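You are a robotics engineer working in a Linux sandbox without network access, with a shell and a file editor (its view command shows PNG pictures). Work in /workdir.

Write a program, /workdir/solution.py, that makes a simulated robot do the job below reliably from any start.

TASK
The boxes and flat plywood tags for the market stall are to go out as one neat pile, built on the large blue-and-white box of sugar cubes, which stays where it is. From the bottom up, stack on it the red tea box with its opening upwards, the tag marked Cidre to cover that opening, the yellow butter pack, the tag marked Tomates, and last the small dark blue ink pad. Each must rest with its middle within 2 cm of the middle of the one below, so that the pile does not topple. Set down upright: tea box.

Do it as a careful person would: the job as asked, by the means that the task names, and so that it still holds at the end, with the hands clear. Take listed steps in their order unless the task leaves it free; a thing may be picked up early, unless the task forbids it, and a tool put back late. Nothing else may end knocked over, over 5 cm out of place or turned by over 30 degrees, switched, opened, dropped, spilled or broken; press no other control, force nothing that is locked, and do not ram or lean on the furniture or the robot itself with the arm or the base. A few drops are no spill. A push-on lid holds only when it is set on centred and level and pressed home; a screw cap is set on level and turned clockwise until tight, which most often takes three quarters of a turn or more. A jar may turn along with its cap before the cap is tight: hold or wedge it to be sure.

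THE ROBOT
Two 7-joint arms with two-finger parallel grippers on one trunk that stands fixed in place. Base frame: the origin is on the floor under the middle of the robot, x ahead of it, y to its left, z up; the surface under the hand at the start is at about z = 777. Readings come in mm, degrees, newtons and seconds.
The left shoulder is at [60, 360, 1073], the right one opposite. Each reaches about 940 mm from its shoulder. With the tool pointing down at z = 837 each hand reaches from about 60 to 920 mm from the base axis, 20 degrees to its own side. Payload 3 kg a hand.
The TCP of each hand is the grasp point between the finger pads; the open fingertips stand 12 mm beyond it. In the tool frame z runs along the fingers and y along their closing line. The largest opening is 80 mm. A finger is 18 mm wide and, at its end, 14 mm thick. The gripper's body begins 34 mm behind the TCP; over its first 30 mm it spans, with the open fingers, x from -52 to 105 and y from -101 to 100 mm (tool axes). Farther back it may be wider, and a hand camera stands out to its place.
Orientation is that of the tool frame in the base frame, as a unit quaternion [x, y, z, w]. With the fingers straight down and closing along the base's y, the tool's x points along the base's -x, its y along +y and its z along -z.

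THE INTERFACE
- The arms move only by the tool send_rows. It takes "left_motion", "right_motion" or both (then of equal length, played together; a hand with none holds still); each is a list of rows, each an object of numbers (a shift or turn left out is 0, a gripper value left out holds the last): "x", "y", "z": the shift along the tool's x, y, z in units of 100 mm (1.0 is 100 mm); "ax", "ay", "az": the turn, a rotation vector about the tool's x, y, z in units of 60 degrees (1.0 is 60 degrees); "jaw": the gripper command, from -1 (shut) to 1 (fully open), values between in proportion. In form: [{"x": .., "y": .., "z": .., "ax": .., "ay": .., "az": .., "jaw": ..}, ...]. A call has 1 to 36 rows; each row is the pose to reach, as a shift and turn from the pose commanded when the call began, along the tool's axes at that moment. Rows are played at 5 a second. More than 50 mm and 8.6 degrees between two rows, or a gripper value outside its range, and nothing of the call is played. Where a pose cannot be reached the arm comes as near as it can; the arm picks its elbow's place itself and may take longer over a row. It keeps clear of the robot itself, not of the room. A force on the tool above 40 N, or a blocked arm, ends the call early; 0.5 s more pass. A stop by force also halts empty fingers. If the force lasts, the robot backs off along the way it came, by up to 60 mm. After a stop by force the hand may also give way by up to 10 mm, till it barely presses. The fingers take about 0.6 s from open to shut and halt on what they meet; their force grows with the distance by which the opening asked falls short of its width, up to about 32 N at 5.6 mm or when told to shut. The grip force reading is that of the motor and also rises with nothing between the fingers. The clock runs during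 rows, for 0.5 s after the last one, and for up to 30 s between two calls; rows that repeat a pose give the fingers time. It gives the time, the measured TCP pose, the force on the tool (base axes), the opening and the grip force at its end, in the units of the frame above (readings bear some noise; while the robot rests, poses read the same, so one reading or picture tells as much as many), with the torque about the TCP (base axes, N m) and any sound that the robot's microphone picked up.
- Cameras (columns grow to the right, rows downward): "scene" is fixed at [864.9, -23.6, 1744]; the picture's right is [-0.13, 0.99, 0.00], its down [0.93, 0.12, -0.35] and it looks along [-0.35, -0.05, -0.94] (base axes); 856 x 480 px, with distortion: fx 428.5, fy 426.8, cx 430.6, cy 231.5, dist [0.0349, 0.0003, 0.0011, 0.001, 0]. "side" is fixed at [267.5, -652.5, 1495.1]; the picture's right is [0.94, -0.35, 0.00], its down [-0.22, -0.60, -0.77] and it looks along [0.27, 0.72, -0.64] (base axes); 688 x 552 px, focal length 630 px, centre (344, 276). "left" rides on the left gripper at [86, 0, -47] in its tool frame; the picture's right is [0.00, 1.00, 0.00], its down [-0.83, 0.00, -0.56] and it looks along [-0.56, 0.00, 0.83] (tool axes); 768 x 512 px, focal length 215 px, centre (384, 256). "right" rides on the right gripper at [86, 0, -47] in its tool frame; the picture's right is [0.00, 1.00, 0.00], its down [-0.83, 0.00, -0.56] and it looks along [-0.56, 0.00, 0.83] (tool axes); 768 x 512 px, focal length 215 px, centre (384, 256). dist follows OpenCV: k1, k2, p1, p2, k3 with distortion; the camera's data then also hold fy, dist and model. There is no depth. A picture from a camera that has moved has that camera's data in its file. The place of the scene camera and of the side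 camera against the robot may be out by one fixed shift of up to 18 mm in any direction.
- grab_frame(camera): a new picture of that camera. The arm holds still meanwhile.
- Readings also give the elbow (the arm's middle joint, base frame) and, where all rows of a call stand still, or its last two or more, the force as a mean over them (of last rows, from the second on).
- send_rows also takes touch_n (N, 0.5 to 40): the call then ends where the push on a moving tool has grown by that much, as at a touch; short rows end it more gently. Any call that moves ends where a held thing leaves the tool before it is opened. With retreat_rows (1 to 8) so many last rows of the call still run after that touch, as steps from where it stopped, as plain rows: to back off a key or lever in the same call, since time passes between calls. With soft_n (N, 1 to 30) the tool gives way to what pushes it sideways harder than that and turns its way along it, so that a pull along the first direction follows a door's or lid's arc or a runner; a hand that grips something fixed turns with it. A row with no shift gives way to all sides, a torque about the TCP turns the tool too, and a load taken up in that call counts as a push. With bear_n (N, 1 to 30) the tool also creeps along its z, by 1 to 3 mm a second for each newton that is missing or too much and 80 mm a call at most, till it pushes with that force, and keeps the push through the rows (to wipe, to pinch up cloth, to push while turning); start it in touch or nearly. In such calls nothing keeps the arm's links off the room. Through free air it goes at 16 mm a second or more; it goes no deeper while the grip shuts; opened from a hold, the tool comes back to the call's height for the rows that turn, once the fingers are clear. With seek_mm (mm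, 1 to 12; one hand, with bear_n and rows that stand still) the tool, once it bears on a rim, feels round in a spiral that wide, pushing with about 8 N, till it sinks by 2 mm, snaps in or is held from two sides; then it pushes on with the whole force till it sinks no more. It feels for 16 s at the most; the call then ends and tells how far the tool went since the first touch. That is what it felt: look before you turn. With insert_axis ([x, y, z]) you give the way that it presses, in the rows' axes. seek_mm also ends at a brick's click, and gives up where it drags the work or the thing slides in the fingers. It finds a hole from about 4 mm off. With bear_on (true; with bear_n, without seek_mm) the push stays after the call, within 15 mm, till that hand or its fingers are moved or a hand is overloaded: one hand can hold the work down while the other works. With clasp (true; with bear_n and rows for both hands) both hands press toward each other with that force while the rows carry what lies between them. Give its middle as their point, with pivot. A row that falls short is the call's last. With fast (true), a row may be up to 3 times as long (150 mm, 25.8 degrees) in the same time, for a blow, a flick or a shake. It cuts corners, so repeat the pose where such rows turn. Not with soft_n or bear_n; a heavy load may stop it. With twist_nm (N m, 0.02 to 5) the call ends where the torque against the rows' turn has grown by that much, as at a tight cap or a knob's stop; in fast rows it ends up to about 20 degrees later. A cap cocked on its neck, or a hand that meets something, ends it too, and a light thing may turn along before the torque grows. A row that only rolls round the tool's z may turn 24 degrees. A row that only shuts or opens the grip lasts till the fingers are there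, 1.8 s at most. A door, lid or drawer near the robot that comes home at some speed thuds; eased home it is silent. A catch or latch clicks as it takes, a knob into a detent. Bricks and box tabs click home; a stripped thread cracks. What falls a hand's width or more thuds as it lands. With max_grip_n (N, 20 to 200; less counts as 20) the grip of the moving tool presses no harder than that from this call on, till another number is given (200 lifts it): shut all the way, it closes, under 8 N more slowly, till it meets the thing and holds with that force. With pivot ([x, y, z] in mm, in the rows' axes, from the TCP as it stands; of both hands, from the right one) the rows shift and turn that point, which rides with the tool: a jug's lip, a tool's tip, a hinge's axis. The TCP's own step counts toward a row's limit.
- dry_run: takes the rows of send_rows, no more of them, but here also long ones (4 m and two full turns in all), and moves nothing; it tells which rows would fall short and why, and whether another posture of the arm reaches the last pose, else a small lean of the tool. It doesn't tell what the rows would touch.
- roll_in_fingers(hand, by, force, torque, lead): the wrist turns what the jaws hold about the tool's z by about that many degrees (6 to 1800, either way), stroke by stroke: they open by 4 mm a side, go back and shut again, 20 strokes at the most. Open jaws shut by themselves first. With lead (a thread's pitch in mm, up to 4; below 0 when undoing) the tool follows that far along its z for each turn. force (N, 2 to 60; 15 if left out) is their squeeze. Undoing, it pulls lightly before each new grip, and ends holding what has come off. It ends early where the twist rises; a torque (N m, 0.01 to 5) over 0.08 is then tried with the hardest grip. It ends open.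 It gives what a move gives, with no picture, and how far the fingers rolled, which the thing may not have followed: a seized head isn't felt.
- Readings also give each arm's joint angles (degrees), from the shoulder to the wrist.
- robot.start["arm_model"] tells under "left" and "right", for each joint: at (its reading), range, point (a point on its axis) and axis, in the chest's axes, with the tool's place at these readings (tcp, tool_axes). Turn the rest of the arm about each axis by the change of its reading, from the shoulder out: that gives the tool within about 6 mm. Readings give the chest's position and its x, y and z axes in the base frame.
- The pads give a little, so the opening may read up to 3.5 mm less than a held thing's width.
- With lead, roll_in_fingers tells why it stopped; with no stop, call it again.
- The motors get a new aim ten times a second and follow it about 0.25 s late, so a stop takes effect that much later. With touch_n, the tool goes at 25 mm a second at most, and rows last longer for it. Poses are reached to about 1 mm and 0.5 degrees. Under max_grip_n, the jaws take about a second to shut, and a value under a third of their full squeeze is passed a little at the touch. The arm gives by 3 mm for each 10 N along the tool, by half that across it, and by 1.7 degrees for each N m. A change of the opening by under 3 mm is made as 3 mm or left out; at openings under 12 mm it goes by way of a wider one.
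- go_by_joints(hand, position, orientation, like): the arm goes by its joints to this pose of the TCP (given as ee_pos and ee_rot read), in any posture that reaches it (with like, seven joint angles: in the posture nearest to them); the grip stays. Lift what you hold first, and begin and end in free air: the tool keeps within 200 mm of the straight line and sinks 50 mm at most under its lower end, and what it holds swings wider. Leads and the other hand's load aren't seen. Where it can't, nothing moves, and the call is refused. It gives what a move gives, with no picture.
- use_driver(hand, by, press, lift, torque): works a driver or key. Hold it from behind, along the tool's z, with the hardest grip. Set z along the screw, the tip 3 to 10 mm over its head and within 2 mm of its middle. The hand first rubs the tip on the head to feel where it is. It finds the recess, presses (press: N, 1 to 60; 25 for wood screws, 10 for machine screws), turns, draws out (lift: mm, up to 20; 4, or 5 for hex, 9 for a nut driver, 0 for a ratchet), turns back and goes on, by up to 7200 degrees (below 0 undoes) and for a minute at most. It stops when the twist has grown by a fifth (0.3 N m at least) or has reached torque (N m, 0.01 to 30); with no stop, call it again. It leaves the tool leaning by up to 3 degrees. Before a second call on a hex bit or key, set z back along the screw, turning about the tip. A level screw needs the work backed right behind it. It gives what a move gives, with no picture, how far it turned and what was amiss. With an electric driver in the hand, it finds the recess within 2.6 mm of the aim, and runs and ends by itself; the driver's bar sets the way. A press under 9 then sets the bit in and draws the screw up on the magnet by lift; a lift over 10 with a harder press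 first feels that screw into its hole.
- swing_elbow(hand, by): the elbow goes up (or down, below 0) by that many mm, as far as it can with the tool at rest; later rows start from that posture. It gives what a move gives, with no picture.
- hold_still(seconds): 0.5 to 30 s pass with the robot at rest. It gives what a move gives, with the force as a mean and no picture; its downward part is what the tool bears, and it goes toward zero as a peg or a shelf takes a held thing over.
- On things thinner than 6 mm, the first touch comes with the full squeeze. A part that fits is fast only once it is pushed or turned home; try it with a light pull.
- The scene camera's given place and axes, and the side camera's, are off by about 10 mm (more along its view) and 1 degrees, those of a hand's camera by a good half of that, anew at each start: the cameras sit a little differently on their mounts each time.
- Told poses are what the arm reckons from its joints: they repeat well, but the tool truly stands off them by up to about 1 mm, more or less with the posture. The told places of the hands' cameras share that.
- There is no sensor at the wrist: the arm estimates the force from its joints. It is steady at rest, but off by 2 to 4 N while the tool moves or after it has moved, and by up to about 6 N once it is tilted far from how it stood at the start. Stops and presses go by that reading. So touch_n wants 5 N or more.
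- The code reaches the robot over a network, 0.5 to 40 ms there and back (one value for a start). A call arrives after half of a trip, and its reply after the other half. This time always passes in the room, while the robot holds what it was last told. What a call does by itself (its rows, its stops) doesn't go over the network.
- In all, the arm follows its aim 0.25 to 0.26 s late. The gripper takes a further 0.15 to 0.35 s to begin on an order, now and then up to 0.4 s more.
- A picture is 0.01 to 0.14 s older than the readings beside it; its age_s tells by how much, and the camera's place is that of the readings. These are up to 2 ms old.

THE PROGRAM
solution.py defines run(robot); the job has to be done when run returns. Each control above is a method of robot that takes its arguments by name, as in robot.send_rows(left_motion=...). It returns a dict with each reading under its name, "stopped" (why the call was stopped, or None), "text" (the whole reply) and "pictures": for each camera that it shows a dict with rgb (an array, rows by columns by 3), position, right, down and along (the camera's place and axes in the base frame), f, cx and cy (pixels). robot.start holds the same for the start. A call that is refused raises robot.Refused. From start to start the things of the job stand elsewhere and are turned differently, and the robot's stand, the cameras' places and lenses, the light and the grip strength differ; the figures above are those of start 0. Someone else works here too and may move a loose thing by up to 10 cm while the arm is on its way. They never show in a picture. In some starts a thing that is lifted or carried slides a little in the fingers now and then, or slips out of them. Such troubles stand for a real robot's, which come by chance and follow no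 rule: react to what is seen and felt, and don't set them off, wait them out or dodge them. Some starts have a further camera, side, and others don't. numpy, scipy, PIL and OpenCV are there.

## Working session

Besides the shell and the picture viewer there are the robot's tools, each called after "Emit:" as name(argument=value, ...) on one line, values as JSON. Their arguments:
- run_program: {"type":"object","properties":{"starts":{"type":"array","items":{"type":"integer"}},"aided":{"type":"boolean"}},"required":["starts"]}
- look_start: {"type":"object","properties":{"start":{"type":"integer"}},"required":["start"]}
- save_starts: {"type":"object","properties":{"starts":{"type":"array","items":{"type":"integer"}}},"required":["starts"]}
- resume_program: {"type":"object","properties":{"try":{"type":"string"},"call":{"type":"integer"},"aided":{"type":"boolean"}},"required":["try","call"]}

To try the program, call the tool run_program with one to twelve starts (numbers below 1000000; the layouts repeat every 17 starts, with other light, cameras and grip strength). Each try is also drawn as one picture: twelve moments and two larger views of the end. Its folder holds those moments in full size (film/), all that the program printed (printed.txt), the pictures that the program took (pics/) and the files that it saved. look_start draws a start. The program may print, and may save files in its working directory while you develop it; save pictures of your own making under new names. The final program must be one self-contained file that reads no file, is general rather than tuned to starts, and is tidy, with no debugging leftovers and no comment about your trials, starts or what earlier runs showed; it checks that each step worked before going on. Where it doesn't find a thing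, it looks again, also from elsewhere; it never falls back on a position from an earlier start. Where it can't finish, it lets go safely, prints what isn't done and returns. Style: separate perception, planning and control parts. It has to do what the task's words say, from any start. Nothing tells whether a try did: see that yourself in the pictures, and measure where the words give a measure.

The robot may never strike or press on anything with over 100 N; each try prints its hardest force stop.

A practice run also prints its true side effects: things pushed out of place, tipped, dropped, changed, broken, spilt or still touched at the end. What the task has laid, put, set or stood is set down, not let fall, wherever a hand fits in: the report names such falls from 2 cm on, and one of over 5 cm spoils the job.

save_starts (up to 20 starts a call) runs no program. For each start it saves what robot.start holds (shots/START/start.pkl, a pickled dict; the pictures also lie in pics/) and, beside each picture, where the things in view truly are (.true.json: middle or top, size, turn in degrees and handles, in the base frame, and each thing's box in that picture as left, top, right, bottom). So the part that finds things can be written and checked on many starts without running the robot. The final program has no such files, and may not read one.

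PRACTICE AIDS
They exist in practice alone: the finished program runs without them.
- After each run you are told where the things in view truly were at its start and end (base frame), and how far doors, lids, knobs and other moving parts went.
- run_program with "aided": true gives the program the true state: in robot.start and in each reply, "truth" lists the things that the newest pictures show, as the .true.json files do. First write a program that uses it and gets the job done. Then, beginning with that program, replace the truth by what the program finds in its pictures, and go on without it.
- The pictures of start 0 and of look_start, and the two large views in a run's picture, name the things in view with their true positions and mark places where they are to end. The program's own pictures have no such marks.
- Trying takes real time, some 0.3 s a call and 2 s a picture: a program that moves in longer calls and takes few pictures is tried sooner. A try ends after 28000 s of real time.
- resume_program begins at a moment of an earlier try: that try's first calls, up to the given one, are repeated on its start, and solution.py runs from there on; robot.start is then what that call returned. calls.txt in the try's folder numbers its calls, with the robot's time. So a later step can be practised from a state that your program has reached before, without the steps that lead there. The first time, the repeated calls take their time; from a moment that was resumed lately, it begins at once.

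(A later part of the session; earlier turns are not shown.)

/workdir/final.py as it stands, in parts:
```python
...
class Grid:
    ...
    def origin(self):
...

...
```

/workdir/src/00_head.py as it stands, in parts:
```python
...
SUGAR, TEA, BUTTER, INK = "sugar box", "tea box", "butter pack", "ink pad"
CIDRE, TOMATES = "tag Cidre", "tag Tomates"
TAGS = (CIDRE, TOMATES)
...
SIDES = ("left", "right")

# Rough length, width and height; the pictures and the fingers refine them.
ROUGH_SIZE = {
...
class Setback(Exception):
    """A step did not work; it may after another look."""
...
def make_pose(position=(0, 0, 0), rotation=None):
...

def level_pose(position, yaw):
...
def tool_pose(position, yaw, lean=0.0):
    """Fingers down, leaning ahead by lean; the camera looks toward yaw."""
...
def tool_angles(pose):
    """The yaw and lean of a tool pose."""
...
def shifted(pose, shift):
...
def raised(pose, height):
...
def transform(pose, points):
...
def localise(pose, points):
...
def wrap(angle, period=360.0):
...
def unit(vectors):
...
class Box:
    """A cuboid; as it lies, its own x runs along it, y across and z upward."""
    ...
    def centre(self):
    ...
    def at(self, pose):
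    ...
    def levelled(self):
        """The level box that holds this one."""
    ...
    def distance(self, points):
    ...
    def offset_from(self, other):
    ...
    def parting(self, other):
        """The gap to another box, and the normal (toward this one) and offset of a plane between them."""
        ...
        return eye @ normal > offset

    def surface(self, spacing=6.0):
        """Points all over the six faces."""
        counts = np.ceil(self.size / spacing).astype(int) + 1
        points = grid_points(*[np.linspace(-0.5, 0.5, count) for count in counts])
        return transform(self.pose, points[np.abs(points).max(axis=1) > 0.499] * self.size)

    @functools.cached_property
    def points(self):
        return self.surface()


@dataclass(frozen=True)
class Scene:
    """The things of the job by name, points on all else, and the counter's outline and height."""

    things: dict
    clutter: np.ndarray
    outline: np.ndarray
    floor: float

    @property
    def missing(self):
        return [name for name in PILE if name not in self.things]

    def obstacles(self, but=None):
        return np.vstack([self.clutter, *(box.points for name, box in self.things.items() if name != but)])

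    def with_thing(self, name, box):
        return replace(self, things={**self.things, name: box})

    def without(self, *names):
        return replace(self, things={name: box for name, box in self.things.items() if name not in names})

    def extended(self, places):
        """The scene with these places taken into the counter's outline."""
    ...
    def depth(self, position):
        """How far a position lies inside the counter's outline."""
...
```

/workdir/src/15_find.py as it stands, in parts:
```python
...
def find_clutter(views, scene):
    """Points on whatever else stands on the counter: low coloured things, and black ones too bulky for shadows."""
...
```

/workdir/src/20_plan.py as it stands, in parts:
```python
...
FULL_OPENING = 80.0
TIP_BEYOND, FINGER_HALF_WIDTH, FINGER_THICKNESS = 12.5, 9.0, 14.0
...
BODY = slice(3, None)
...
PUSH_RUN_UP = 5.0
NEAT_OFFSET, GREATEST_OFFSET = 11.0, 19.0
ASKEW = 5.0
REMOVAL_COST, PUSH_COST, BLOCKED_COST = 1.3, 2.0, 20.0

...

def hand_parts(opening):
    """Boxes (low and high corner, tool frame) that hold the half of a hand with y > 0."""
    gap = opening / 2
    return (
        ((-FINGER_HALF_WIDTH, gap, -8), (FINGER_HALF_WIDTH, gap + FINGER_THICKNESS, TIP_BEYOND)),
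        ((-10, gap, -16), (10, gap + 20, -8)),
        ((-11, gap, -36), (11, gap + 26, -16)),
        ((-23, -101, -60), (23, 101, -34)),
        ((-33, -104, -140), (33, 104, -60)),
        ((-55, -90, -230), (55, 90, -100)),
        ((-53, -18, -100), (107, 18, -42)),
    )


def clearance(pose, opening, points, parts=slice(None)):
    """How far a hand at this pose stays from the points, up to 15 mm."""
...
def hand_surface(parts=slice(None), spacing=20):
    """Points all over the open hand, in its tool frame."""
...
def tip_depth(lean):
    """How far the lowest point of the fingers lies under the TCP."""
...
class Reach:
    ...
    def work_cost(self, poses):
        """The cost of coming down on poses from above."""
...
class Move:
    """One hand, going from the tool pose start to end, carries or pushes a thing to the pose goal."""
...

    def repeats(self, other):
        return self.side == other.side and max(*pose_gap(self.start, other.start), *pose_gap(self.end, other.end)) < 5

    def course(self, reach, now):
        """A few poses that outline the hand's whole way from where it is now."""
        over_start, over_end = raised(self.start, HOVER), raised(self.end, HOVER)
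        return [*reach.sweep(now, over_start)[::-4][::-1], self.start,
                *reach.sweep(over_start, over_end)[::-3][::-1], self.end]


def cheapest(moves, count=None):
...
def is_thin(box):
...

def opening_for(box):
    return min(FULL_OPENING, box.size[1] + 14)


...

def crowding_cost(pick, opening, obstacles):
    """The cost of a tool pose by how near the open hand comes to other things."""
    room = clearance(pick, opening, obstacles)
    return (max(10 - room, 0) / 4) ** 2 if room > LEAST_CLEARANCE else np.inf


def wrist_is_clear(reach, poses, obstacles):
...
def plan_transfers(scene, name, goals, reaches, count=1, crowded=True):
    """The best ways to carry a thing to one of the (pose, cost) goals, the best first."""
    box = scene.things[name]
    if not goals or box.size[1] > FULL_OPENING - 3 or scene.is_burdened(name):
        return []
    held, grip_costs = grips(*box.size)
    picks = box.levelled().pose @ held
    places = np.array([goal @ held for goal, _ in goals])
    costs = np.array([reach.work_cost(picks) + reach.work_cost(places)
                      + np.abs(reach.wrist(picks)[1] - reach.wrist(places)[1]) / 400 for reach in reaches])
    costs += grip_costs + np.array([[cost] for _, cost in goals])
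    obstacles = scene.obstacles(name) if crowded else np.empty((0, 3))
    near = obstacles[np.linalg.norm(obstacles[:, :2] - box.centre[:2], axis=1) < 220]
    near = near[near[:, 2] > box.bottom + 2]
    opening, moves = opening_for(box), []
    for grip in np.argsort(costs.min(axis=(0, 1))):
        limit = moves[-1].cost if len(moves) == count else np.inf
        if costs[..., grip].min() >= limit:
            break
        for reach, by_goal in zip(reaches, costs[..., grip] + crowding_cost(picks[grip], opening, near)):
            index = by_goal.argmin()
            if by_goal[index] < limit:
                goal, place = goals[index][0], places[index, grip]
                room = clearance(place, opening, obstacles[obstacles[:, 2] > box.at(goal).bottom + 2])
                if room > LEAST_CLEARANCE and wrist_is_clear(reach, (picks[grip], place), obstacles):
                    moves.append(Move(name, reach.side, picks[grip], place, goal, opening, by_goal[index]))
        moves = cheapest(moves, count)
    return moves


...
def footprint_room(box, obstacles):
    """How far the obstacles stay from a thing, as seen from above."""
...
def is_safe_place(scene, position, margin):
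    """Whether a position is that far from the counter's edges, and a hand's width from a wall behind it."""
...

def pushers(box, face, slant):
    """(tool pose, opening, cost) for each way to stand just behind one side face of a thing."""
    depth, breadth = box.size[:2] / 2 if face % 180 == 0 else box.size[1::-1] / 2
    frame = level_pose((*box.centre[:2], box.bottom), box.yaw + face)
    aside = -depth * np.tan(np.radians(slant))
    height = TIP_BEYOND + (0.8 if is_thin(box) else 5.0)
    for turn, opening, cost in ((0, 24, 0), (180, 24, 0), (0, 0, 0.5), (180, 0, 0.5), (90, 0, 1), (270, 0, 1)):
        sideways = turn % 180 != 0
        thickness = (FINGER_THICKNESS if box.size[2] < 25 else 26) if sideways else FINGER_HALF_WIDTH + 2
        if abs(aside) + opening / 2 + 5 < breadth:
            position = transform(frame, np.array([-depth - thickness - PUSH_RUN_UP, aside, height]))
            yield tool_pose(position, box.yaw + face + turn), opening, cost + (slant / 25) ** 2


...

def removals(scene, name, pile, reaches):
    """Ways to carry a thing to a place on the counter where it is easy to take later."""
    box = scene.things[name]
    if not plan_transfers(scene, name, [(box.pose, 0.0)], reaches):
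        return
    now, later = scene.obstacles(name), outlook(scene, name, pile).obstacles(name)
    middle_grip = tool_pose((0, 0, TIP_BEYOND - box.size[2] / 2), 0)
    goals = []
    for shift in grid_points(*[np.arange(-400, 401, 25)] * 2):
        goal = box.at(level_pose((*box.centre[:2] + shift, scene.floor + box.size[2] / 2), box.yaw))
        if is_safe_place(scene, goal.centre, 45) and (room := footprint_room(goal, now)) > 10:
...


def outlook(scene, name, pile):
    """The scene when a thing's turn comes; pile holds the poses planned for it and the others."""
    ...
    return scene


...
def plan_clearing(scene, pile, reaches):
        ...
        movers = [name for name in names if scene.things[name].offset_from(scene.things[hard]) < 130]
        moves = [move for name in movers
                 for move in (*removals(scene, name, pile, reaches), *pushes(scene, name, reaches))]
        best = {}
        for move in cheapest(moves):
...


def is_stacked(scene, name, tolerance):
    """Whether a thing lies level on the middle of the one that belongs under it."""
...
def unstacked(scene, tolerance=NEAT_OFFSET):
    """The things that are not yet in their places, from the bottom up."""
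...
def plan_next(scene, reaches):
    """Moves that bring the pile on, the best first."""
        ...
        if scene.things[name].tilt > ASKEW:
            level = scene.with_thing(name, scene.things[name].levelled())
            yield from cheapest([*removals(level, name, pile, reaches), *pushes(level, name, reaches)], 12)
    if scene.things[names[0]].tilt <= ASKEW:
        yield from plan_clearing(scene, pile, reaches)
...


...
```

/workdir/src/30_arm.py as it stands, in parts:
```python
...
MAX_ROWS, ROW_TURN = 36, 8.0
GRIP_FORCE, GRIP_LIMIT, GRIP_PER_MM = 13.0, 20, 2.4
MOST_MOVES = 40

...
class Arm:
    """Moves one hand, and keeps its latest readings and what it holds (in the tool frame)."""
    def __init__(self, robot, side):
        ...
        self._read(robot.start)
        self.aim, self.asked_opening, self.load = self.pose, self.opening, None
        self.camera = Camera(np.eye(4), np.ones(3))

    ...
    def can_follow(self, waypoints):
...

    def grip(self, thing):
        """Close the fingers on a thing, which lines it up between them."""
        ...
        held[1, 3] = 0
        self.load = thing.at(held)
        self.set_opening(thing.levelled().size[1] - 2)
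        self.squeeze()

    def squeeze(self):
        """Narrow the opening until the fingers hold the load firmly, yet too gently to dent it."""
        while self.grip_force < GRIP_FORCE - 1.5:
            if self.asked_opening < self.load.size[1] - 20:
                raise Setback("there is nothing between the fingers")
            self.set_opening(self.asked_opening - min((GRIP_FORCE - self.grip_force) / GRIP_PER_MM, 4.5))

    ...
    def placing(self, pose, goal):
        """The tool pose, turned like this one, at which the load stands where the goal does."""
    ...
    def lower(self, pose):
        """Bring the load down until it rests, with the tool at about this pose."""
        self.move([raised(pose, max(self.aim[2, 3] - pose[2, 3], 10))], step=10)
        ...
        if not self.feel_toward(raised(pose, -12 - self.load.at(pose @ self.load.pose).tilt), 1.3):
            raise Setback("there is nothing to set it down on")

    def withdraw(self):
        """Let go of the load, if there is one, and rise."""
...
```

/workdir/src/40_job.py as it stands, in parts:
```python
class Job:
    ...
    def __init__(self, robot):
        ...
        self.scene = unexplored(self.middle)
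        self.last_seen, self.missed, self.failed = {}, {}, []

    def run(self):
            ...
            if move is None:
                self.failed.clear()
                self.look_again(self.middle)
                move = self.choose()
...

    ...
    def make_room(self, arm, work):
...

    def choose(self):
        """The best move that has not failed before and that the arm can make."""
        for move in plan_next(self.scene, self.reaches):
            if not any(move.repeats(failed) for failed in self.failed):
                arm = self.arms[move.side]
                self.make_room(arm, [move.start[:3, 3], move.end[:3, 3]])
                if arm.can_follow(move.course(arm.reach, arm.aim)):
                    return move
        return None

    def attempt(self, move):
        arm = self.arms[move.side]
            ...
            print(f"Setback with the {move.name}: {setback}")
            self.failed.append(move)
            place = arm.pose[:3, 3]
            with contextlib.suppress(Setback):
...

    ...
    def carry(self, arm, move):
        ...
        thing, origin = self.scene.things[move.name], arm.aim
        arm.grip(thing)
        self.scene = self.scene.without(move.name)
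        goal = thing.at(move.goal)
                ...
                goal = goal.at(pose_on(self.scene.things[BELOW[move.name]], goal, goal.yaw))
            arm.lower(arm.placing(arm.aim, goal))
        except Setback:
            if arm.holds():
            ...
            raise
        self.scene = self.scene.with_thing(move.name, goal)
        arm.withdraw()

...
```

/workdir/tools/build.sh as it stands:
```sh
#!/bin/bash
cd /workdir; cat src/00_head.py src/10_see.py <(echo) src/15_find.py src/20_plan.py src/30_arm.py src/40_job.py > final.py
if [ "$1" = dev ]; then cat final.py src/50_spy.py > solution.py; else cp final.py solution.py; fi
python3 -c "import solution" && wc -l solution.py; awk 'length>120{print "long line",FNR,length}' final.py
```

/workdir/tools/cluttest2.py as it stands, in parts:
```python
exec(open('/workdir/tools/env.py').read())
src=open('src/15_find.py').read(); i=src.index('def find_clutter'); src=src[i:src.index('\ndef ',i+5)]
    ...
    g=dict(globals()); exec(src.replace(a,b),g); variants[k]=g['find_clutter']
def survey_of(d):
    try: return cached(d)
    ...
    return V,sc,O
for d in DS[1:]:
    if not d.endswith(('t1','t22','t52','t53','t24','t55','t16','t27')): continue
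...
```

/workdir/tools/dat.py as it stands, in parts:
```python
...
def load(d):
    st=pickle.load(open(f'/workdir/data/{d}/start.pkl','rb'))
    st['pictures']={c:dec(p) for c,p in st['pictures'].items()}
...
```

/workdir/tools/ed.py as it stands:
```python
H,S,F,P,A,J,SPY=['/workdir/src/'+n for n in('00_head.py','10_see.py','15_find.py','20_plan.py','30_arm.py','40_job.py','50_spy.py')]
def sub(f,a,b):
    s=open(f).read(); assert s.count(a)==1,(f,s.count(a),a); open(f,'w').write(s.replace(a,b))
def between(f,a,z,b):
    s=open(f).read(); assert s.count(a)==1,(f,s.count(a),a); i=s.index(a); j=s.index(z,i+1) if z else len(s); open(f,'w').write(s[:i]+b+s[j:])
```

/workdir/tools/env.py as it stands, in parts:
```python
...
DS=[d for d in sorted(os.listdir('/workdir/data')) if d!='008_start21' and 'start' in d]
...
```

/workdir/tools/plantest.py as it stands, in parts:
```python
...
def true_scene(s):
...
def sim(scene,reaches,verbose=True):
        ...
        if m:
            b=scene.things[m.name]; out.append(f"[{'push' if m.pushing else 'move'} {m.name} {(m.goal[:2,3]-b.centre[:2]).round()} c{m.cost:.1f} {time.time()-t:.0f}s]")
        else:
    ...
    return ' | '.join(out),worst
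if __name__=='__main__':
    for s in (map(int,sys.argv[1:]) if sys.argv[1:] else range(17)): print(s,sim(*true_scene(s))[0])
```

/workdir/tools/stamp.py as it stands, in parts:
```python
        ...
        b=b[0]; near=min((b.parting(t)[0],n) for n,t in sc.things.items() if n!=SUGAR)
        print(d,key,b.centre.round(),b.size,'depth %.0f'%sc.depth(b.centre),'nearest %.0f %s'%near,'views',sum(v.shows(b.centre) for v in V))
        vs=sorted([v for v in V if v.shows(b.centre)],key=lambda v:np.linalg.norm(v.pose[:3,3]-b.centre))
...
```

```bash
cd /workdir && cp -r src src_bak2 && python3 - <<'E'
exec(open('tools/ed.py').read())
sub(H,'''    """The things of the job by name, points on all else, and the counter's outline and height."""
''','''    """The job's things by name, points on all else, the counter's outline and height, and where moves failed."""
''')
sub(H,'''    floor: float

''','''    floor: float
    mishaps: tuple = ()

''')
sub(P,"REMOVAL_COST, PUSH_COST, BLOCKED_COST = 1.3, 2.0, 20.0","REMOVAL_COST, PUSH_COST, MISHAP_COST, BLOCKED_COST = 1.3, 2.0, 3.0, 20.0")
sub(P,"ASKEW = 5.0","ASKEW, STEEP = 5.0, 60.0")
between(P,"    def repeats(self","    def course(","")
between(P,"@functools.cache\ndef grips","def crowding_cost",'''@functools.cache
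def grips(length, width, height):
    """Tool poses in a thing's own frame that pinch it across, and their costs."""
    box = Box(np.eye(4), np.array([length, width, height]))
    leans, easy_lean, tip_heights = range(-48, 49, 8), 20.0, (3.5, 7.0)
    shares, easy_share = np.linspace(-0.32, 0.32, 9), 0.22
    if is_thin(box):
        leans, easy_lean, tip_heights = range(-12, 13, 6), 7.0, (0.5,)
    elif height > 36:
        tip_heights = (max(height - 36, 5), height - 28, height - 20)
        shares, easy_share = shares[1:-1], 0.15
    body = hand_surface(BODY, 300)
    poses, costs = [], []
    for yaw, share, lean, tip in itertools.product((0, 180), shares, leans, tip_heights):
        pose = tool_pose((share * length, 0, tip + tip_depth(lean) - height / 2), yaw, lean)
        over_ground = transform(pose, body)[:, 2].min() + height / 2
        if over_ground > 8 and clearance(pose, FULL_OPENING, box.points, BODY) > 4:
            poses.append(pose)
            costs.append((share / easy_share) ** 2 + (lean / easy_lean) ** 2 + 0.3 * tip_heights.index(tip))
    return np.array(poses), np.array(costs)


def mishap_cost(scene, poses):
    """The cost of tool poses by how often a move that began there has failed."""
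    return sum(MISHAP_COST * (np.linalg.norm(poses[..., :2, 3] - place, axis=-1) < 6) for place in scene.mishaps)


''')
sub(P,"    costs += grip_costs + np.array(","    costs += grip_costs + mishap_cost(scene, picks) + np.array(")
between(P,"def pushers(box","def removals(",'''def push_lines(box, frame, slant):
    """Points (in the frame) behind a thing from which a push meets its middle or, if it leans, its foot."""
    corners = localise(frame, box.corners)
    back, foot = corners[:, 0].min(), corners[corners[:, 2] < 5, 1].mean()
    if box.tilt > ASKEW:
        return [(back, aside) for aside in np.unique(np.clip([foot / 2, foot + 4 * np.sign(foot)], -20, 20))]
    aside = back * np.tan(np.radians(slant))
    return [(back, aside)] if abs(aside) + 15 < corners[:, 1].max() else []


def pushers(box, face, slant, obstacles):
    """(tool pose, opening, cost) for each way to stand just behind one side face of a thing."""
    frame = level_pose((*box.centre[:2], box.bottom), box.yaw + face)
    body, tip = hand_surface(BODY, 300), 0.8 if is_thin(box) else 5.0
    for line, (turn, opening, cost) in itertools.product(push_lines(box, frame, slant), PUSHING_HANDS):
        for lean in (0, 14, -14, 26, -26, 38, -38):
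            pose = frame @ tool_pose((*line, tip + tip_depth(lean)), turn, lean)
            pose = shifted(pose, -TIP_BEYOND * pose[:2, 2])
            while (room := clearance(pose, opening, box.points)) < PUSH_RUN_UP - 0.5:
                pose = shifted(pose, (room - PUSH_RUN_UP) * frame[:2, 0])
            if transform(pose, body)[:, 2].min() > box.bottom + 8 and clearance(pose, opening, obstacles) > 4:
                yield pose, opening, cost + (slant / 25) ** 2 + (lean / 30) ** 2
                break


def pushes(scene, name, reaches):
    """Ways to push a thing along the counter without touching anything else."""
    box = scene.things[name]
    near = scene.obstacles(name)
    near = near[(np.linalg.norm(near[:, :2] - box.centre[:2], axis=1) < 330) & (near[:, 2] > box.bottom + 4)]
    least_room = min(footprint_room(box.levelled(), near) - 2, 3.0)
    least_depth = min(scene.depth(box.centre) - 2, 30.0)
    for face, slant in itertools.product((0, 90, 180, 270), (0, 15, -15)):
        run_up = (PUSH_RUN_UP + 1) * level_pose((0, 0, 0), box.yaw + face)[:2, 0]
        way = level_pose((0, 0, 0), box.yaw + face + slant)[:2, 0]
        hands = list(pushers(box, face, slant, near))
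        for length in range(20, 141, 20):
            moved = box.at(shifted(box.pose, length * way))
            hands = [hand for hand in hands if clearance(shifted(hand[0], run_up + length * way), hand[1], near) > 3]
            if not hands or footprint_room(moved.levelled(), near) < least_room:
                break
            for reach in reaches if is_safe_place(scene, moved.centre, least_depth) else ():
                moves = []
                for start, opening, cost in hands:
                    end = shifted(start, run_up + length * way)
                    cost += PUSH_COST + length / 80 + mishap_cost(scene, start)
                    cost += reach.work_cost(np.array([start, end])).max()
                    if wrist_is_clear(reach, (start, end), near):
                        moves.append(Move(name, reach.side, start, end, moved.pose, opening, cost, pushing=True))
                yield from cheapest(moves, 1)


''')
sub(P,"def outlook(",'''def plan_levelling(scene, name, pile, reaches):
    """Moves that bring a leaning thing to lie flat, face up if they can; the best first."""
    box, obstacles = scene.things[name], scene.obstacles(name)
    moves = []
    for move in pushes(scene, name, reaches):
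        room = footprint_room(box.at(move.goal).levelled(), obstacles)
        onto_face = unit(move.goal[:3, 3] - box.centre) @ box.pose[:3, 2]
        too_short = max(60 - box.at(move.goal).offset_from(box), 0) / 40
        moves.append(replace(move, cost=move.cost + max(20 - room, 0) / 8 + onto_face + too_short + 2))
    if abs(box.pose[2, 1]) < 0.4:
        for move in removals(scene.with_thing(name, box.levelled()), name, pile, reaches):
            moves.append(replace(move, cost=move.cost + 6 * (box.tilt > STEEP)))
    return cheapest(moves, 16)


def outlook(''')
sub(P,'''            level = scene.with_thing(name, scene.things[name].levelled())
            yield from cheapest([*removals(level, name, pile, reaches), *pushes(level, name, reaches)], 12)
''','''            yield from plan_levelling(scene, name, pile, reaches)
''')
sub(P,'''        moves = [move for name in movers
                 for move in (*removals(scene, name, pile, reaches), *pushes(scene, name, reaches))]
''','''        moves = [move for name in movers for move in removals(scene, name, pile, reaches)]
        moves += [move for name in movers if is_squat(scene.things[name]) for move in pushes(scene, name, reaches)]
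''')
sub(P,"def opening_for(",'''def is_squat(box):
    """Whether a push slides a thing rather than tips it."""
    return box.size[2] < 0.75 * box.size[1]


def opening_for(''')
sub(P,'''

def hand_parts(''','''
# The tool's turn from the direction of a push, its opening and its cost.
PUSHING_HANDS = ((0, 24, 0.0), (180, 24, 0.0), (0, 0, 0.5), (180, 0, 0.5), (90, 0, 1.0), (270, 0, 1.0))


def hand_parts(''')
# control
sub(J,"self.last_seen, self.missed, self.failed = {}, {}, []","self.last_seen, self.missed = {}, {}")
sub(J,"                self.failed.clear()\n","")
between(J,"    def choose(self)","    def attempt(",'''    def choose(self):
        """The best move that the arm can make."""
        for move in plan_next(self.scene, self.reaches):
            arm = self.arms[move.side]
            self.make_room(arm, [move.start[:3, 3], move.end[:3, 3]])
            if arm.can_follow(move.course(arm.reach, arm.aim)):
                return move
        return None

''')
sub(J,"            self.failed.append(move)\n","            self.scene = replace(self.scene, mishaps=(*self.scene.mishaps, move.start[:2, 3]))\n")
sub(J,"            arm.lower(arm.placing(arm.aim, goal))\n","            early = arm.lower(arm.placing(arm.aim, goal))\n")
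sub(J,'''        self.scene = self.scene.with_thing(move.name, goal)
        arm.withdraw()''','''        self.scene = self.scene.with_thing(move.name, goal.at(raised(goal.pose, np.clip(early + TOUCH_GIVE, -2, 2.5))))
        arm.withdraw()''')
sub(A,'''        """Bring the load down until it rests, with the tool at about this pose."""''','''        """Bring the load down until it rests; tells how far above this pose the tool then is."""''')
sub(A,'''            raise Setback("there is nothing to set it down on")
''','''            raise Setback("there is nothing to set it down on")
        return self.pose[2, 3] - pose[2, 3]
''')
sub(A,"GRIP_FORCE, GRIP_LIMIT, GRIP_PER_MM = 13.0, 20, 2.4\n","GENTLE_GRIP, FIRM_GRIP, GRIP_LIMIT, GRIP_PER_MM = 13.0, 19.0, 20, 2.4\nTOUCH_GIVE = 1.3\n")
sub(A,"    def grip(self, thing):","    def grip(self, thing, force):")
sub(A,"        self.load = thing.at(held)\n","        self.load, self.asked_force = thing.at(held), force\n")
sub(A,"        self.aim, self.asked_opening, self.load = self.pose, self.opening, None\n","        self.aim, self.asked_opening, self.asked_force, self.load = self.pose, self.opening, 0.0, None\n")
sub(A,'''        """Narrow the opening until the fingers hold the load firmly, yet too gently to dent it."""
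        while self.grip_force < GRIP_FORCE - 1.5:''','''        """Narrow the opening, step by step, until the fingers press the load as hard as asked."""
        while self.grip_force < self.asked_force - 1.5:''')
sub(A,"(GRIP_FORCE - self.grip_force)","(self.asked_force - self.grip_force)")
sub(J,"        arm.grip(thing)\n",'''        may_swing = move.name == TEA and np.linalg.norm(origin[:2, 3] - thing.centre[:2]) > 27
        arm.grip(thing, FIRM_GRIP if may_swing else GENTLE_GRIP)
''')
E
tools/build.sh dev
cat > tools/mc.py <<'E'
exec(open('/workdir/tools/plantest.py').read().split('def sim')[0])
def kind(scene,m): return 'push' if m.pushing else 'stack' if is_stacked(scene.with_thing(m.name,scene.things[m.name].at(m.goal)),m.name,5) else 'move'
def sim(scene,reaches,until=None,stop_before=None):
    out=[]
    for n in range(14):
        U=unstacked(scene)
        if not U or (until and until not in U) or U[0]==stop_before: return scene,out,True
        t=time.time(); m=next(plan_next(scene,reaches),None)
        if m is None: return scene,out+['NOPLAN'],False
        b=scene.things[m.name]; k=kind(scene,m); nm=m.name.split()[m.name in TAGS][:3]
        out.append(f"{nm}{'' if k=='stack' else '/'+k+str(round(b.at(m.goal).offset_from(b)))}:{m.side[0]} c{m.cost:.0f} g{localise(b.pose,m.start[:3,3])[0]:.0f} l{tool_angles(m.start)[1]:.0f}"+(f" {time.time()-t:.0f}s" if time.time()-t>4 else ''))
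        g=b.at(m.goal)
        if k!='stack': g=g.at(level_pose((*g.centre[:2],scene.floor+g.size[2]/2),g.yaw))
        scene=scene.with_thing(m.name,g)
    return scene,out,False
if __name__=='__main__':
  if sys.argv[1]=='all':
    for s in range(17): print(s,' | '.join(sim(*true_scene(s))[1]).replace('-0 ','0 ').replace(' g0','').replace(' l0',''))
  else:
    rng=np.random.default_rng(int(sys.argv[2])); ok=tot=0
    for s in range(17):
        sc0,R=true_scene(s)
        for name in (CIDRE,BUTTER,TOMATES,INK):
            sc0,_,good=sim(sc0,R,stop_before=name); b=sc0.things[name]; su=sc0.things[SUGAR]
            if sys.argv[1]=='lean' and name==BUTTER or rng.random()<.4: continue
            for _ in range(500):
                if sys.argv[1]=='flat':
                    g=b.at(level_pose((*su.centre[:2]+rng.uniform(-150,150,2),sc0.floor+b.size[2]/2),rng.uniform(0,180)))
                    if 0<footprint_room(g,sc0.obstacles(name)) and footprint_room(g,su.points)<15: break
                else:
                    face=rng.integers(4); half=su.size[face%2]/2; ax=rng.integers(2); L=b.size[ax]; a=rng.uniform(35,80); sn,cs=np.sin(np.radians(a)),np.cos(np.radians(a))
                    foot=min(L*cs,su.size[2]*cs/sn)
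                    p=level_pose((*su.centre[:2],sc0.floor),su.yaw+90*face)@make_pose((half+foot-L/2*cs+b.size[2]/2*sn,rng.uniform(-1,1)*su.size[1-face%2]/2,L/2*sn+b.size[2]/2*cs),Rotation.from_euler('y',a,degrees=True))@level_pose((0,0,0),90*ax)
                    g=b.at(p)
                    if g.distance(sc0.obstacles(name)).min()>-1: break
            sc=sc0.with_thing(name,g).extended([g.centre[:2]]); _,out,good=sim(sc,R,until=name); tot+=1; ok+=good
            if not good or len(out)>3: print(s,name,localise(su.pose,g.centre).round(),round(wrap(g.yaw-su.yaw,180)),round(g.tilt),'depth %.0f'%sc.depth(g.centre),'dist',[round(np.linalg.norm(g.centre[:2]-r.shoulder[:2])) for r in R],' | '.join(out),flush=True)
    print(ok,tot)
E
time python3 tools/mc.py all
```

```text
1818 solution.pyTraceback (most recent call last):
  File "/workdir/tools/mc.py", line 18, in <module>
    for s in range(17): print(s,' | '.join(sim(*true_scene(s))[1]).replace('-0 ','0 ').replace(' g0','').replace(' l0',''))
                                                ~~~~~~~~~~^^^
  File "<string>", line 8, in true_scene
  File "<string>", line 760, in __init__
NameError: name 'Camera' is not defined

real	0m0.393s
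user	0m0.538s
sys	0m0.060s
```

```bash
cd /workdir && sed -i "2s#.*#exec(open('/workdir/final.py').read())#" tools/plantest.py && (time python3 tools/mc.py all > /tmp/all.txt 2>&1 & timeout 560 python3 tools/mc.py lean 0 > /tmp/lean.txt 2>&1; wait); cat /tmp/all.txt /tmp/lean.txt
```

```text
0 tea:l c4 g-11 l24 | Cid:r c1 g-16 | but:r c0 | Tom:r c1 | ink:r c0
1 tea/move158:l c5 g-34 | ink/move160:l c5 l-8 | tea:l c6 l-16 | Cid:l c2 g8 | but:l c1 l-16 | Tom:l c1 g8 | ink:l c1 l-8
2 tea:r c2 | Cid:r c1 g16 | but:r c0 | Tom:r c1 | ink:r c0
3 tea:r c2 l8 | Cid:l c0 g-8 | but:r c0 | Tom:l c2 g-32 | ink:l c14 g-29 l-32
4 tea/move125:l c5 g-22 l32 | tea:l c4 | Cid:l c2 g8 l-6 | but:l c0 | Tom:l c0 | ink:l c1 g7 l-16
5 Tom/push20:r c2 | tea/move283:l c5 g-22 l32 | tea:r c1 | Cid:r c0 | but:r c0 | Tom:r c0 | ink:r c0
6 ink/push40:l c4 g-59 | but/push20:r c6 g170 l14 5s | tea:l c13 g-11 l24 | Cid:r c2 g-16 | but:r c3 g-16 l24 | Tom:r c2 g-8 l6 | ink:r c1 g-7 l8
7 tea:l c4 g-11 l16 | Cid:l c1 g-8 l6 | but:r c1 | Tom:r c0 | ink:l c3 g-22 l24
8 tea:r c3 g-11 l8 | Cid:r c0 | but:r c0 | Tom:r c0 g-8 | ink:r c0
9 but/move351:l c3 g16 | tea:l c1 | Cid:l c0 g8 | but:l c0 | Tom:l c0 | ink:l c0
10 Tom/push100:l c3 g64 | tea:l c2 | Cid:l c1 g8 | but:l c0 | Tom:l c0 | ink:l c0
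11 tea:l c2 l8 | Cid:l c2 g-24 | but:l c1 g-8 l8 | Tom:l c1 g8 l-6 | ink:l c0
12 Cid/push120:r c5 g-64 | but/move329:l c2 | tea:l c6 | Cid:l c0 | ink/move135:r c3 g7 l-16 | but:l c0 | Tom:l c2 g8 l-6 | ink:l c0 l-8
13 tea:l c3 | Cid:l c1 g8 l-6 | but:l c0 | Tom:l c0 | ink:l c1 l-16
14 tea:l c2 g-11 l16 | Cid:r c0 | but:r c1 g8 l-16 | Tom:r c0 | ink:r c0 g7 l-8
15 tea:l c3 | Cid:l c0 | but:l c2 g-8 l16 | Tom:l c2 g8 | ink:l c0
16 tea:l c26 g-34 l32 | Cid:r c4 g-32 l6 | but:r c2 g-8 l16 | Tom:r c6 g-24 l12 | ink:r c2 g-7 l24
2 tag Tomates [-98.  13.   5.] -90 63 depth 113 dist [891, 674] NOPLAN
2 ink pad [ 26. -74.   3.] 0 66 depth 113 dist [801, 721] NOPLAN
4 ink pad [95. 32. 18.] 0 72 depth 107 dist [557, 1136] ink/push60:l c8 g32 l0 | NOPLAN
5 tag Tomates [ 99. -39.  12.] 0 50 depth 94 dist [865, 772] NOPLAN
6 ink pad [98. 55. 16.] 0 63 depth 80 dist [905, 725] ink/push60:r c7 g26 l14 | NOPLAN
7 tag Cidre [89. -0. 20.] 0 69 depth 78 dist [877, 764] NOPLAN
7 tag Tomates [105.  26.   2.] -90 54 depth 53 dist [893, 794] NOPLAN
7 ink pad [ 39. -83.  -2.] 0 40 depth 108 dist [831, 667] ink/push60:r c7 g-70 l0 | NOPLAN
8 tag Tomates [ 80. -83.  -3.] 0 42 depth 122 dist [878, 685] NOPLAN
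9 tag Cidre [110.   4.  -0.] 90 47 depth -0 dist [675, 1014] NOPLAN
9 tag Tomates [114.  26.  -5.] 90 37 depth -0 dist [664, 1020] NOPLAN
10 tag Cidre [ 91. -49.   7.] -90 77 depth 106 dist [441, 986] Cid/push80:l c6 g-162 l0 | NOPLAN
11 tag Tomates [ 10. -64.   7.] 0 71 depth -0 dist [614, 837] NOPLAN
12 tag Cidre [-78.  69.   5.] 0 63 depth 146 dist [417, 905] Cid/push20:l c8 g78 l0 | ink/move135:r c3 g7 l-16 | NOPLAN
12 ink pad [ 99. -40.   4.] -90 73 depth -0 dist [572, 887] NOPLAN
13 tag Tomates [-23. -85.  -5.] 0 35 depth 46 dist [683, 1155] NOPLAN
14 tag Cidre [-90. -50.  19.] 0 67 depth -0 dist [908, 761] NOPLAN
15 tag Cidre [32. 65.  6.] 0 70 depth 162 dist [494, 1028] Cid/push60:l c8 g-73 l14 | NOPLAN
15 ink pad [-107.   17.    2.] 90 58 depth 63 dist [512, 938] NOPLAN
16 tag Cidre [-107.  -43.    8.] 0 43 depth 100 dist [844, 914] NOPLAN
16 tag Tomates [-43. -63.   7.] 0 74 depth 146 dist [801, 847] NOPLAN
20 41
real	1m7.468s
user	1m6.907s
sys	0m0.100s
```

```bash
cd /workdir && cat > tools/mkscenes.py <<'E'
s=open('/workdir/tools/cluttest2.py').read()
exec(open('/workdir/tools/env.py').read()); exec(s[s.index('def survey_of'):s.index('for d in DS')])
import pickle
out=pickle.load(open('data/scenes.pkl','rb')) if os.path.exists('data/scenes.pkl') else {}
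for d in DS[1:]:
    n=int(d.split('start')[1])
    if n in out: continue
    st=pickle.load(open(f'data/{d}/start.pkl','rb'))
    if 'clutter' in st:
        e=[e for f in (0,1) if os.path.exists(f'data/{d}/log{f}.pkl') for e in pickle.load(open(f'data/{d}/log{f}.pkl','rb')) if 'survey' not in e['note']][0]
        S=dict(e['scene'],clutter=st['clutter'])
    else:
        V,sc,O=survey_of(d); S=dict(things={k:(b.pose,b.size,0) for k,b in sc.things.items()},outline=sc.outline,floor=sc.floor,clutter=find_clutter(V,sc))
    st.pop('pictures'); out[n]=(S,st)
pickle.dump(out,open('data/scenes.pkl','wb')); print(sorted((n%17,n) for n in out))
E
python3 tools/mkscenes.py && python3 - <<'E'
s=open('/workdir/tools/mc.py').read()
s=s.replace("def kind(","""SC=pickle.load(open('data/scenes.pkl','rb')); NS=sorted(SC,key=lambda n:n%17); ONE=list({n%17:n for n in NS}.values())
def seen_scene(n):
    S,st=SC[n]
    class R: start=st
    return Scene({k:Box(p,z) for k,(p,z,_) in S['things'].items()},S['clutter'],S['outline'],S['floor']),[Arm(R,k).reach for k in SIDES]
def kind(""",1).replace("for s in range(17): print(s,","for s in NS: print(s%17,s,").replace("true_scene(","seen_scene(").replace("for s in range(17):","for s in ONE:")
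s=s.replace("        scene=scene.with_thing(m.name,g)\n","        if b.tilt>5:\n            while footprint_room(g,scene.things[SUGAR].points)<1: g=g.at(shifted(g.pose,2*b.levelled().parting(scene.things[SUGAR])[1][:2]+unit(g.centre-scene.things[SUGAR].centre)[:2]))\n        scene=scene.with_thing(m.name,g)\n")
s=s.replace("            sc=sc0.with_thing(name,g).ext","            if sc0.depth(g.centre)<20: continue\n            sc=sc0.with_thing(name,g).ext").replace("            if not good or len(out)>3: print(","            if not good: pickle.dump((s,name,{k:(b.pose,b.size) for k,b in _.things.items()}),open(f'/tmp/fail_{sys.argv[1]}_{s}_{name[-3:]}.pkl','wb'))\n            if not good or len(out)>3: print(")
open('/workdir/tools/mc.py','w').write(s)
E
(python3 tools/mc.py all > /tmp/all.txt 2>&1 & timeout 500 python3 tools/mc.py lean 0 > /tmp/lean.txt 2>&1; timeout 300 python3 tools/mc.py flat 0 > /tmp/flat.txt 2>&1; wait); sed 's/ | [A-Za-z]*:[lr] c[01]\( g-\?[0-9]*\)\?\( l-\?[0-9]*\)\?\b//g' /tmp/all.txt; cat /tmp/lean.txt /tmp/flat.txt
```

```text
[(0, 0), (0, 51), (1, 1), (1, 52), (2, 53), (3, 20), (3, 37), (3, 54), (4, 21), (4, 55), (5, 22), (5, 39), (5, 56), (6, 6), (6, 23), (6, 57), (7, 24), (8, 25), (8, 59), (9, 26), (10, 27), (11, 28), (12, 29), (12, 46), (13, 30), (16, 16)]
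0 0 tea:l c4 g11 l24
0 51 tea:l c4 g11 l24
1 1 ink/push20:r c4 | tea:l c8 l-8 | Cid:l c2 g8
1 52 ink/push20:r c4 | tea:l c8 g11 l16 | Cid:l c2 g-8 l-6
2 53 tea:r c2
3 20 ink/push80:l c5 g63 | tea:r c2 l8 | Cid:l c2 g24
3 37 ink/push60:l c5 g63 | tea:r c2 l8 | Cid:l c2 g24
3 54 ink/push80:l c5 g63 | tea:r c2 l8 | Tom:l c2 g23
4 21 NOPLAN
4 55 tea/move158:l c5 g-33 l32 | tea:l c4 | Cid:l c2 g-8 l-6
5 22 Tom/push20:r c2 | tea/move266:l c5 g22 l32
5 39 Cid/push20:r c2 | tea/move283:l c5 g22 l32
5 56 Tom/push20:r c2 | tea/move266:l c5 g22 l32
6 6 ink/push40:r c4 6s | but/move71:r c4 g16 l8 | tea:l c13 g11 l24 | Tom:r c2 g8 l6
6 23 ink/push40:r c4 6s | but/move71:r c3 g16 l8 | tea:l c13 g11 l24 | Tom:r c2 g8 l6
6 57 ink/push40:r c4 6s | but/move71:l c4 g24 l8 | tea:l c13 g11 l24 | Tom:r c2 g8 l6
7 24 ink/move56:l c3 g21 l16 | tea:l c5 g11 l16 | Tom:l c2 g8 l6
8 25 tea:r c3 l8
8 59 tea:r c3 l8
9 26 but/move50:l c2
10 27 Tom/move56:l c2 | tea:l c2 l8
11 28 tea:l c2 l8 | Cid:l c2 g-16
12 29 but/move103:l c2 | Tom/push100:r c5 g-63 | ink/move336:l c4 g7 l-32 | tea:l c3 | Cid:l c2 g8 l-6
12 46 but/move103:l c2 | Tom/push100:r c5 g-62 | ink/move103:r c4 l-16 | tea:l c4 | Cid:l c2 g-8 l-6
13 30 tea:l c3 | Tom:l c2 g8 l-6
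16 16 tea:l c26 g33 l32 4s | Cid:r c5 g31 l6 | but:r c2 g8 l16 | Tom:r c6 g23 l12 | ink:r c2 g7 l24
51 tag Tomates [-88. -34.   8.] 90 77 depth 253 dist [878, 762] NOPLAN
53 tag Tomates [-96.  13.   5.] 90 63 depth 235 dist [888, 673] Tom/push20:r c8 g-106 l0 | NOPLAN
53 ink pad [ 25. -72.   4.] 0 66 depth 292 dist [798, 717] ink/push60:l c7 g150 l-14 | NOPLAN
56 ink pad [-75. -80.  -1.] 0 45 depth 219 dist [813, 827] ink/push40:l c10 g64 l-38 | NOPLAN
57 tag Cidre [-50. -60.  19.] -90 65 depth 214 dist [914, 767] Cid/push40:r c10 g37 l0 | NOPLAN
57 tag Tomates [110.  14.   6.] 0 40 depth 341 dist [868, 868] NOPLAN
57 ink pad [97. 54. 16.] 0 63 depth 300 dist [826, 839] ink/push60:l c9 g25 l0 | NOPLAN
24 ink pad [ 38. -82.  -2.] 0 40 depth 316 dist [754, 764] ink/push40:l c8 g69 l14 | NOPLAN
59 tag Tomates [ 79. -81.  -2.] 0 42 depth 254 dist [876, 684] NOPLAN
26 tag Cidre [108.   4.   0.] 90 47 depth 212 dist [674, 1012] NOPLAN
26 tag Tomates [112.  25.  -4.] 90 37 depth 224 dist [664, 1018] NOPLAN
28 tag Tomates [  9. -62.   7.] 0 71 depth 277 dist [579, 918] Tom/push60:l c8 g71 l14 | NOPLAN
46 tag Cidre [-76.  67.   5.] 0 63 depth 128 dist [547, 851] Cid/push20:l c10 g67 l-26 | NOPLAN
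30 tag Cidre [109.  35.  -4.] -90 37 depth 76 dist [746, 1157] NOPLAN
30 tag Tomates [-22. -83.  -5.] 0 35 depth 227 dist [585, 990] Tom/push60:l c7 g-67 l14 | NOPLAN
16 ink pad [108.  40.  11.] 0 47 depth 305 dist [849, 917] ink/push40:l c10 g23 l0 | NOPLAN
19 35
51 tag Cidre [137. -68. -25.] 47 0 depth 158 dist [678, 742] NOPLAN
51 tag Tomates [-95. -96. -25.] 7 0 depth 294 dist [904, 822] NOPLAN
55 tag Cidre [104. -89. -25.] 42 0 depth 220 dist [678, 1225] NOPLAN
57 butter pack [  70. -111.   -7.] 89 0 depth 218 dist [981, 896] NOPLAN
57 tag Tomates [  29. -120.  -25.] 41 0 depth 197 dist [983, 867] NOPLAN
26 tag Cidre [ 29. -98. -25.] 0 0 depth 194 dist [693, 930] NOPLAN
26 butter pack [  89. -116.   -7.] -73 0 depth 140 dist [746, 992] NOPLAN
26 ink pad [133.  44. -20.] -54 0 depth 223 dist [668, 1040] NOPLAN
30 tag Cidre [ -19. -113.  -25.] 27 0 depth 230 dist [580, 965] NOPLAN
16 tag Cidre [-77. -96. -25.] -22 0 depth 204 dist [929, 810] NOPLAN
16 tag Tomates [-69.  97. -25.] 19 0 depth 289 dist [741, 732] NOPLAN
16 ink pad [ -71. -108.  -20.] 67 0 depth 192 dist [942, 821] NOPLAN
25 37
```

```bash
cd /workdir && grep -h -i "tea" runs/009_start21/printed.txt | grep -i "plan\|held\|grip" | cut -c1-200 | head; python3 - <<'E'
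exec(open('tools/ed.py').read())
between(P,"def push_lines(","def removals(",'''def pushers(box, heading):
    """(tool pose, opening, cost) for each way to stand at the back of a thing that is to go toward heading."""
    frame = level_pose((*box.centre[:2], box.bottom), heading)
    slant, asides = wrap(heading - box.yaw, 90), [0.0]
    if box.tilt > ASKEW:
        corners = localise(frame, box.corners)
        foot = np.clip(corners[corners[:, 2] < 5, 1].mean(), -16, 16)
        asides = [foot / 2, foot + 4 * np.sign(foot)]
    facing, tip = heading - slant * (abs(slant) < 20), 0.8 if is_thin(box) else 5.0
    for aside, (turn, opening, cost), lean in itertools.product(asides, PUSHING_HANDS, range(-48, 25, 12)):
        pose = tool_pose(transform(frame, np.array([0, aside, tip + tip_depth(lean)])), facing + turn, lean)
        yield shifted(pose, -TIP_BEYOND * pose[:2, 2]), opening, cost + (slant / 25) ** 2 + (lean / 30) ** 2


def behind(box, pose, opening, way):
    """A tool pose, drawn back against a way until the hand has a short run-up to a thing."""
    back = next(back for back in range(20, 300, 10) if clearance(shifted(pose, -back * way), opening, box.points) > 12)
    for _ in range(3):
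        back -= clearance(shifted(pose, -back * way), opening, box.points) - PUSH_RUN_UP
    return shifted(pose, -back * way)


def free_lengths(scene, box, way, obstacles):
    """How far a thing may slide along a way, coming no nearer to other things or to the counter's edge."""
    level = box.levelled()
    least_room, least_depth = min(footprint_room(level, obstacles) - 2, 3), min(scene.depth(box.centre) - 2, 30)
    for length in range(20, 141, 20):
        moved = level.at(shifted(level.pose, length * way))
        if footprint_room(moved, obstacles) < least_room:
            return
        if is_safe_place(scene, moved.centre, least_depth):
            yield length


def pushes(scene, name, reaches):
    """For each arm, heading and length, the best way to push a thing without touching anything else."""
    box, near = scene.things[name], scene.obstacles(name)
    near = near[(np.linalg.norm(near[:, :2] - box.centre[:2], axis=1) < 330) & (near[:, 2] > box.bottom + 2)]
    for heading in box.yaw + np.arange(0, 360, 15):
        way = level_pose((0, 0, 0), heading)[:2, 0]
        lengths = list(free_lengths(scene, box, way, near))
        hands = [(behind(box, pose, opening, way), opening, cost)
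                 for pose, opening, cost in pushers(box, heading) if lengths]
        for length in lengths:
            travel = (PUSH_RUN_UP + 1 + length) * way
            for reach in reaches:
                starts = np.reshape([hand[0] for hand in hands], (-1, 4, 4))
                costs = np.maximum(reach.work_cost(starts), reach.work_cost(shifted(starts, travel)))
                costs += PUSH_COST + length / 80 + mishap_cost(scene, starts)
                for move in cheapest(Move(name, reach.side, start, shifted(start, travel), shifted(box.pose, length * way),
                                          opening, cost + more, pushing=True)
                                     for (start, opening, cost), more in zip(hands, costs)):
                    poses = np.linspace(move.start, move.end, length // 20 + 1)
                    if all(clearance(pose, move.opening, near) > 3.5 for pose in poses):
                        if wrist_is_clear(reach, poses[[0, -1]], near):
                            yield move
                            break
                    else:
                        hands = [hand for hand in hands if hand[0] is not move.start]


''')
sub(P,"        shares, easy_share = shares[1:-1], 0.15\n","        easy_share = 0.15\n")
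s=open('/workdir/tools/mc.py').read()
s=s.replace("                    if 0<footprint","                    if near(g) and 0<footprint").replace("                    if g.distance(","                    if near(g) and g.distance(").replace("            for _ in range(500):","            near=lambda g:unit((g.centre-su.centre)[:2])@unit((b.centre-su.centre)[:2])>.5\n            for _ in range(1500):")
open('/workdir/tools/mc.py','w').write(s)
E
tools/build.sh dev; (timeout 550 python3 tools/mc.py lean 0 > /tmp/lean.txt 2>&1 & timeout 550 python3 tools/mc.py flat 0 > /tmp/flat.txt 2>&1; wait); cat /tmp/lean.txt /tmp/flat.txt
```

```text
PLAN #154 tea box REMOVE left cost 5.0 grip [-44.  -0.  25.] [ 6. 32.] [ 6. 32.] by [ -75. -125.    0.] 80 0.8s
PLAN #173 tea box REMOVE left cost 4.5 grip [-33.   0.  25.] [ 5. 32.] [ 5. 32.] by [ -50. -125.    0.] 80 0.6s
  TRACK #181 tea box held sup 0.72 ov 0.75 merit 1.25 gap 1.4 2.0 at [ 630. 1027.  866.] yaw 5 tilt 2 err [ 0.2 -0.1 -2.5] -0.4 ttilt 0
  TRACK #183 tea box held sup 0.80 ov 0.73 merit 1.31 gap 3.9 4.6 at [580. 904. 856.] yaw 4 tilt 5 err [ 2.   0.7 -6.1] -0.7 ttilt 0
PLAN #190 tea box STACK left cost 4.2 grip [ 0.  0. 14.] [6. 0.] [-74.   0.] by [  -2. -306.   53.] 80 0.4s
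  TRACK #198 tea box held sup 0.71 ov 0.95 merit 1.37 gap 0.9 0.7 at [578. 903. 867.] yaw 6 tilt 1 err [-0.5  0.3 -0.9] 0.5 ttilt 0
  TRACK #200 tea box held sup 0.67 ov 0.91 merit 1.30 gap 1.0 0.6 at [575. 597. 914.] yaw -74 tilt 1 err [-0.1 -0.5 -1.6] 0.0 ttilt 0
1827 solution.py
long line 1213 123
51 tag Tomates [ 60. -81.  -2.] 0 43 depth 235 dist [754, 765] Tom/push80:l c7 g154 l-12 | NOPLAN
57 tag Cidre [-107.   34.    1.] 90 49 depth 176 dist [817, 668] Cid/push20:r c8 g151 l0 | NOPLAN
24 tag Tomates [ 48. -60.  19.] 90 67 depth 306 dist [742, 740] Tom/push60:l c9 g9 l24 9s | NOPLAN
28 tag Cidre [48. 78.  0.] 0 48 depth 132 dist [567, 790] Cid/push20:l c8 g-106 l0 | NOPLAN
16 tag Tomates [83. 82. -4.] 0 39 depth 311 dist [801, 880] Tom/push80:l c6 g68 l12 | NOPLAN
27 32
30 tag Tomates [ -30. -105.  -25.] -24 0 depth 241 dist [571, 966] NOPLAN
31 32
```

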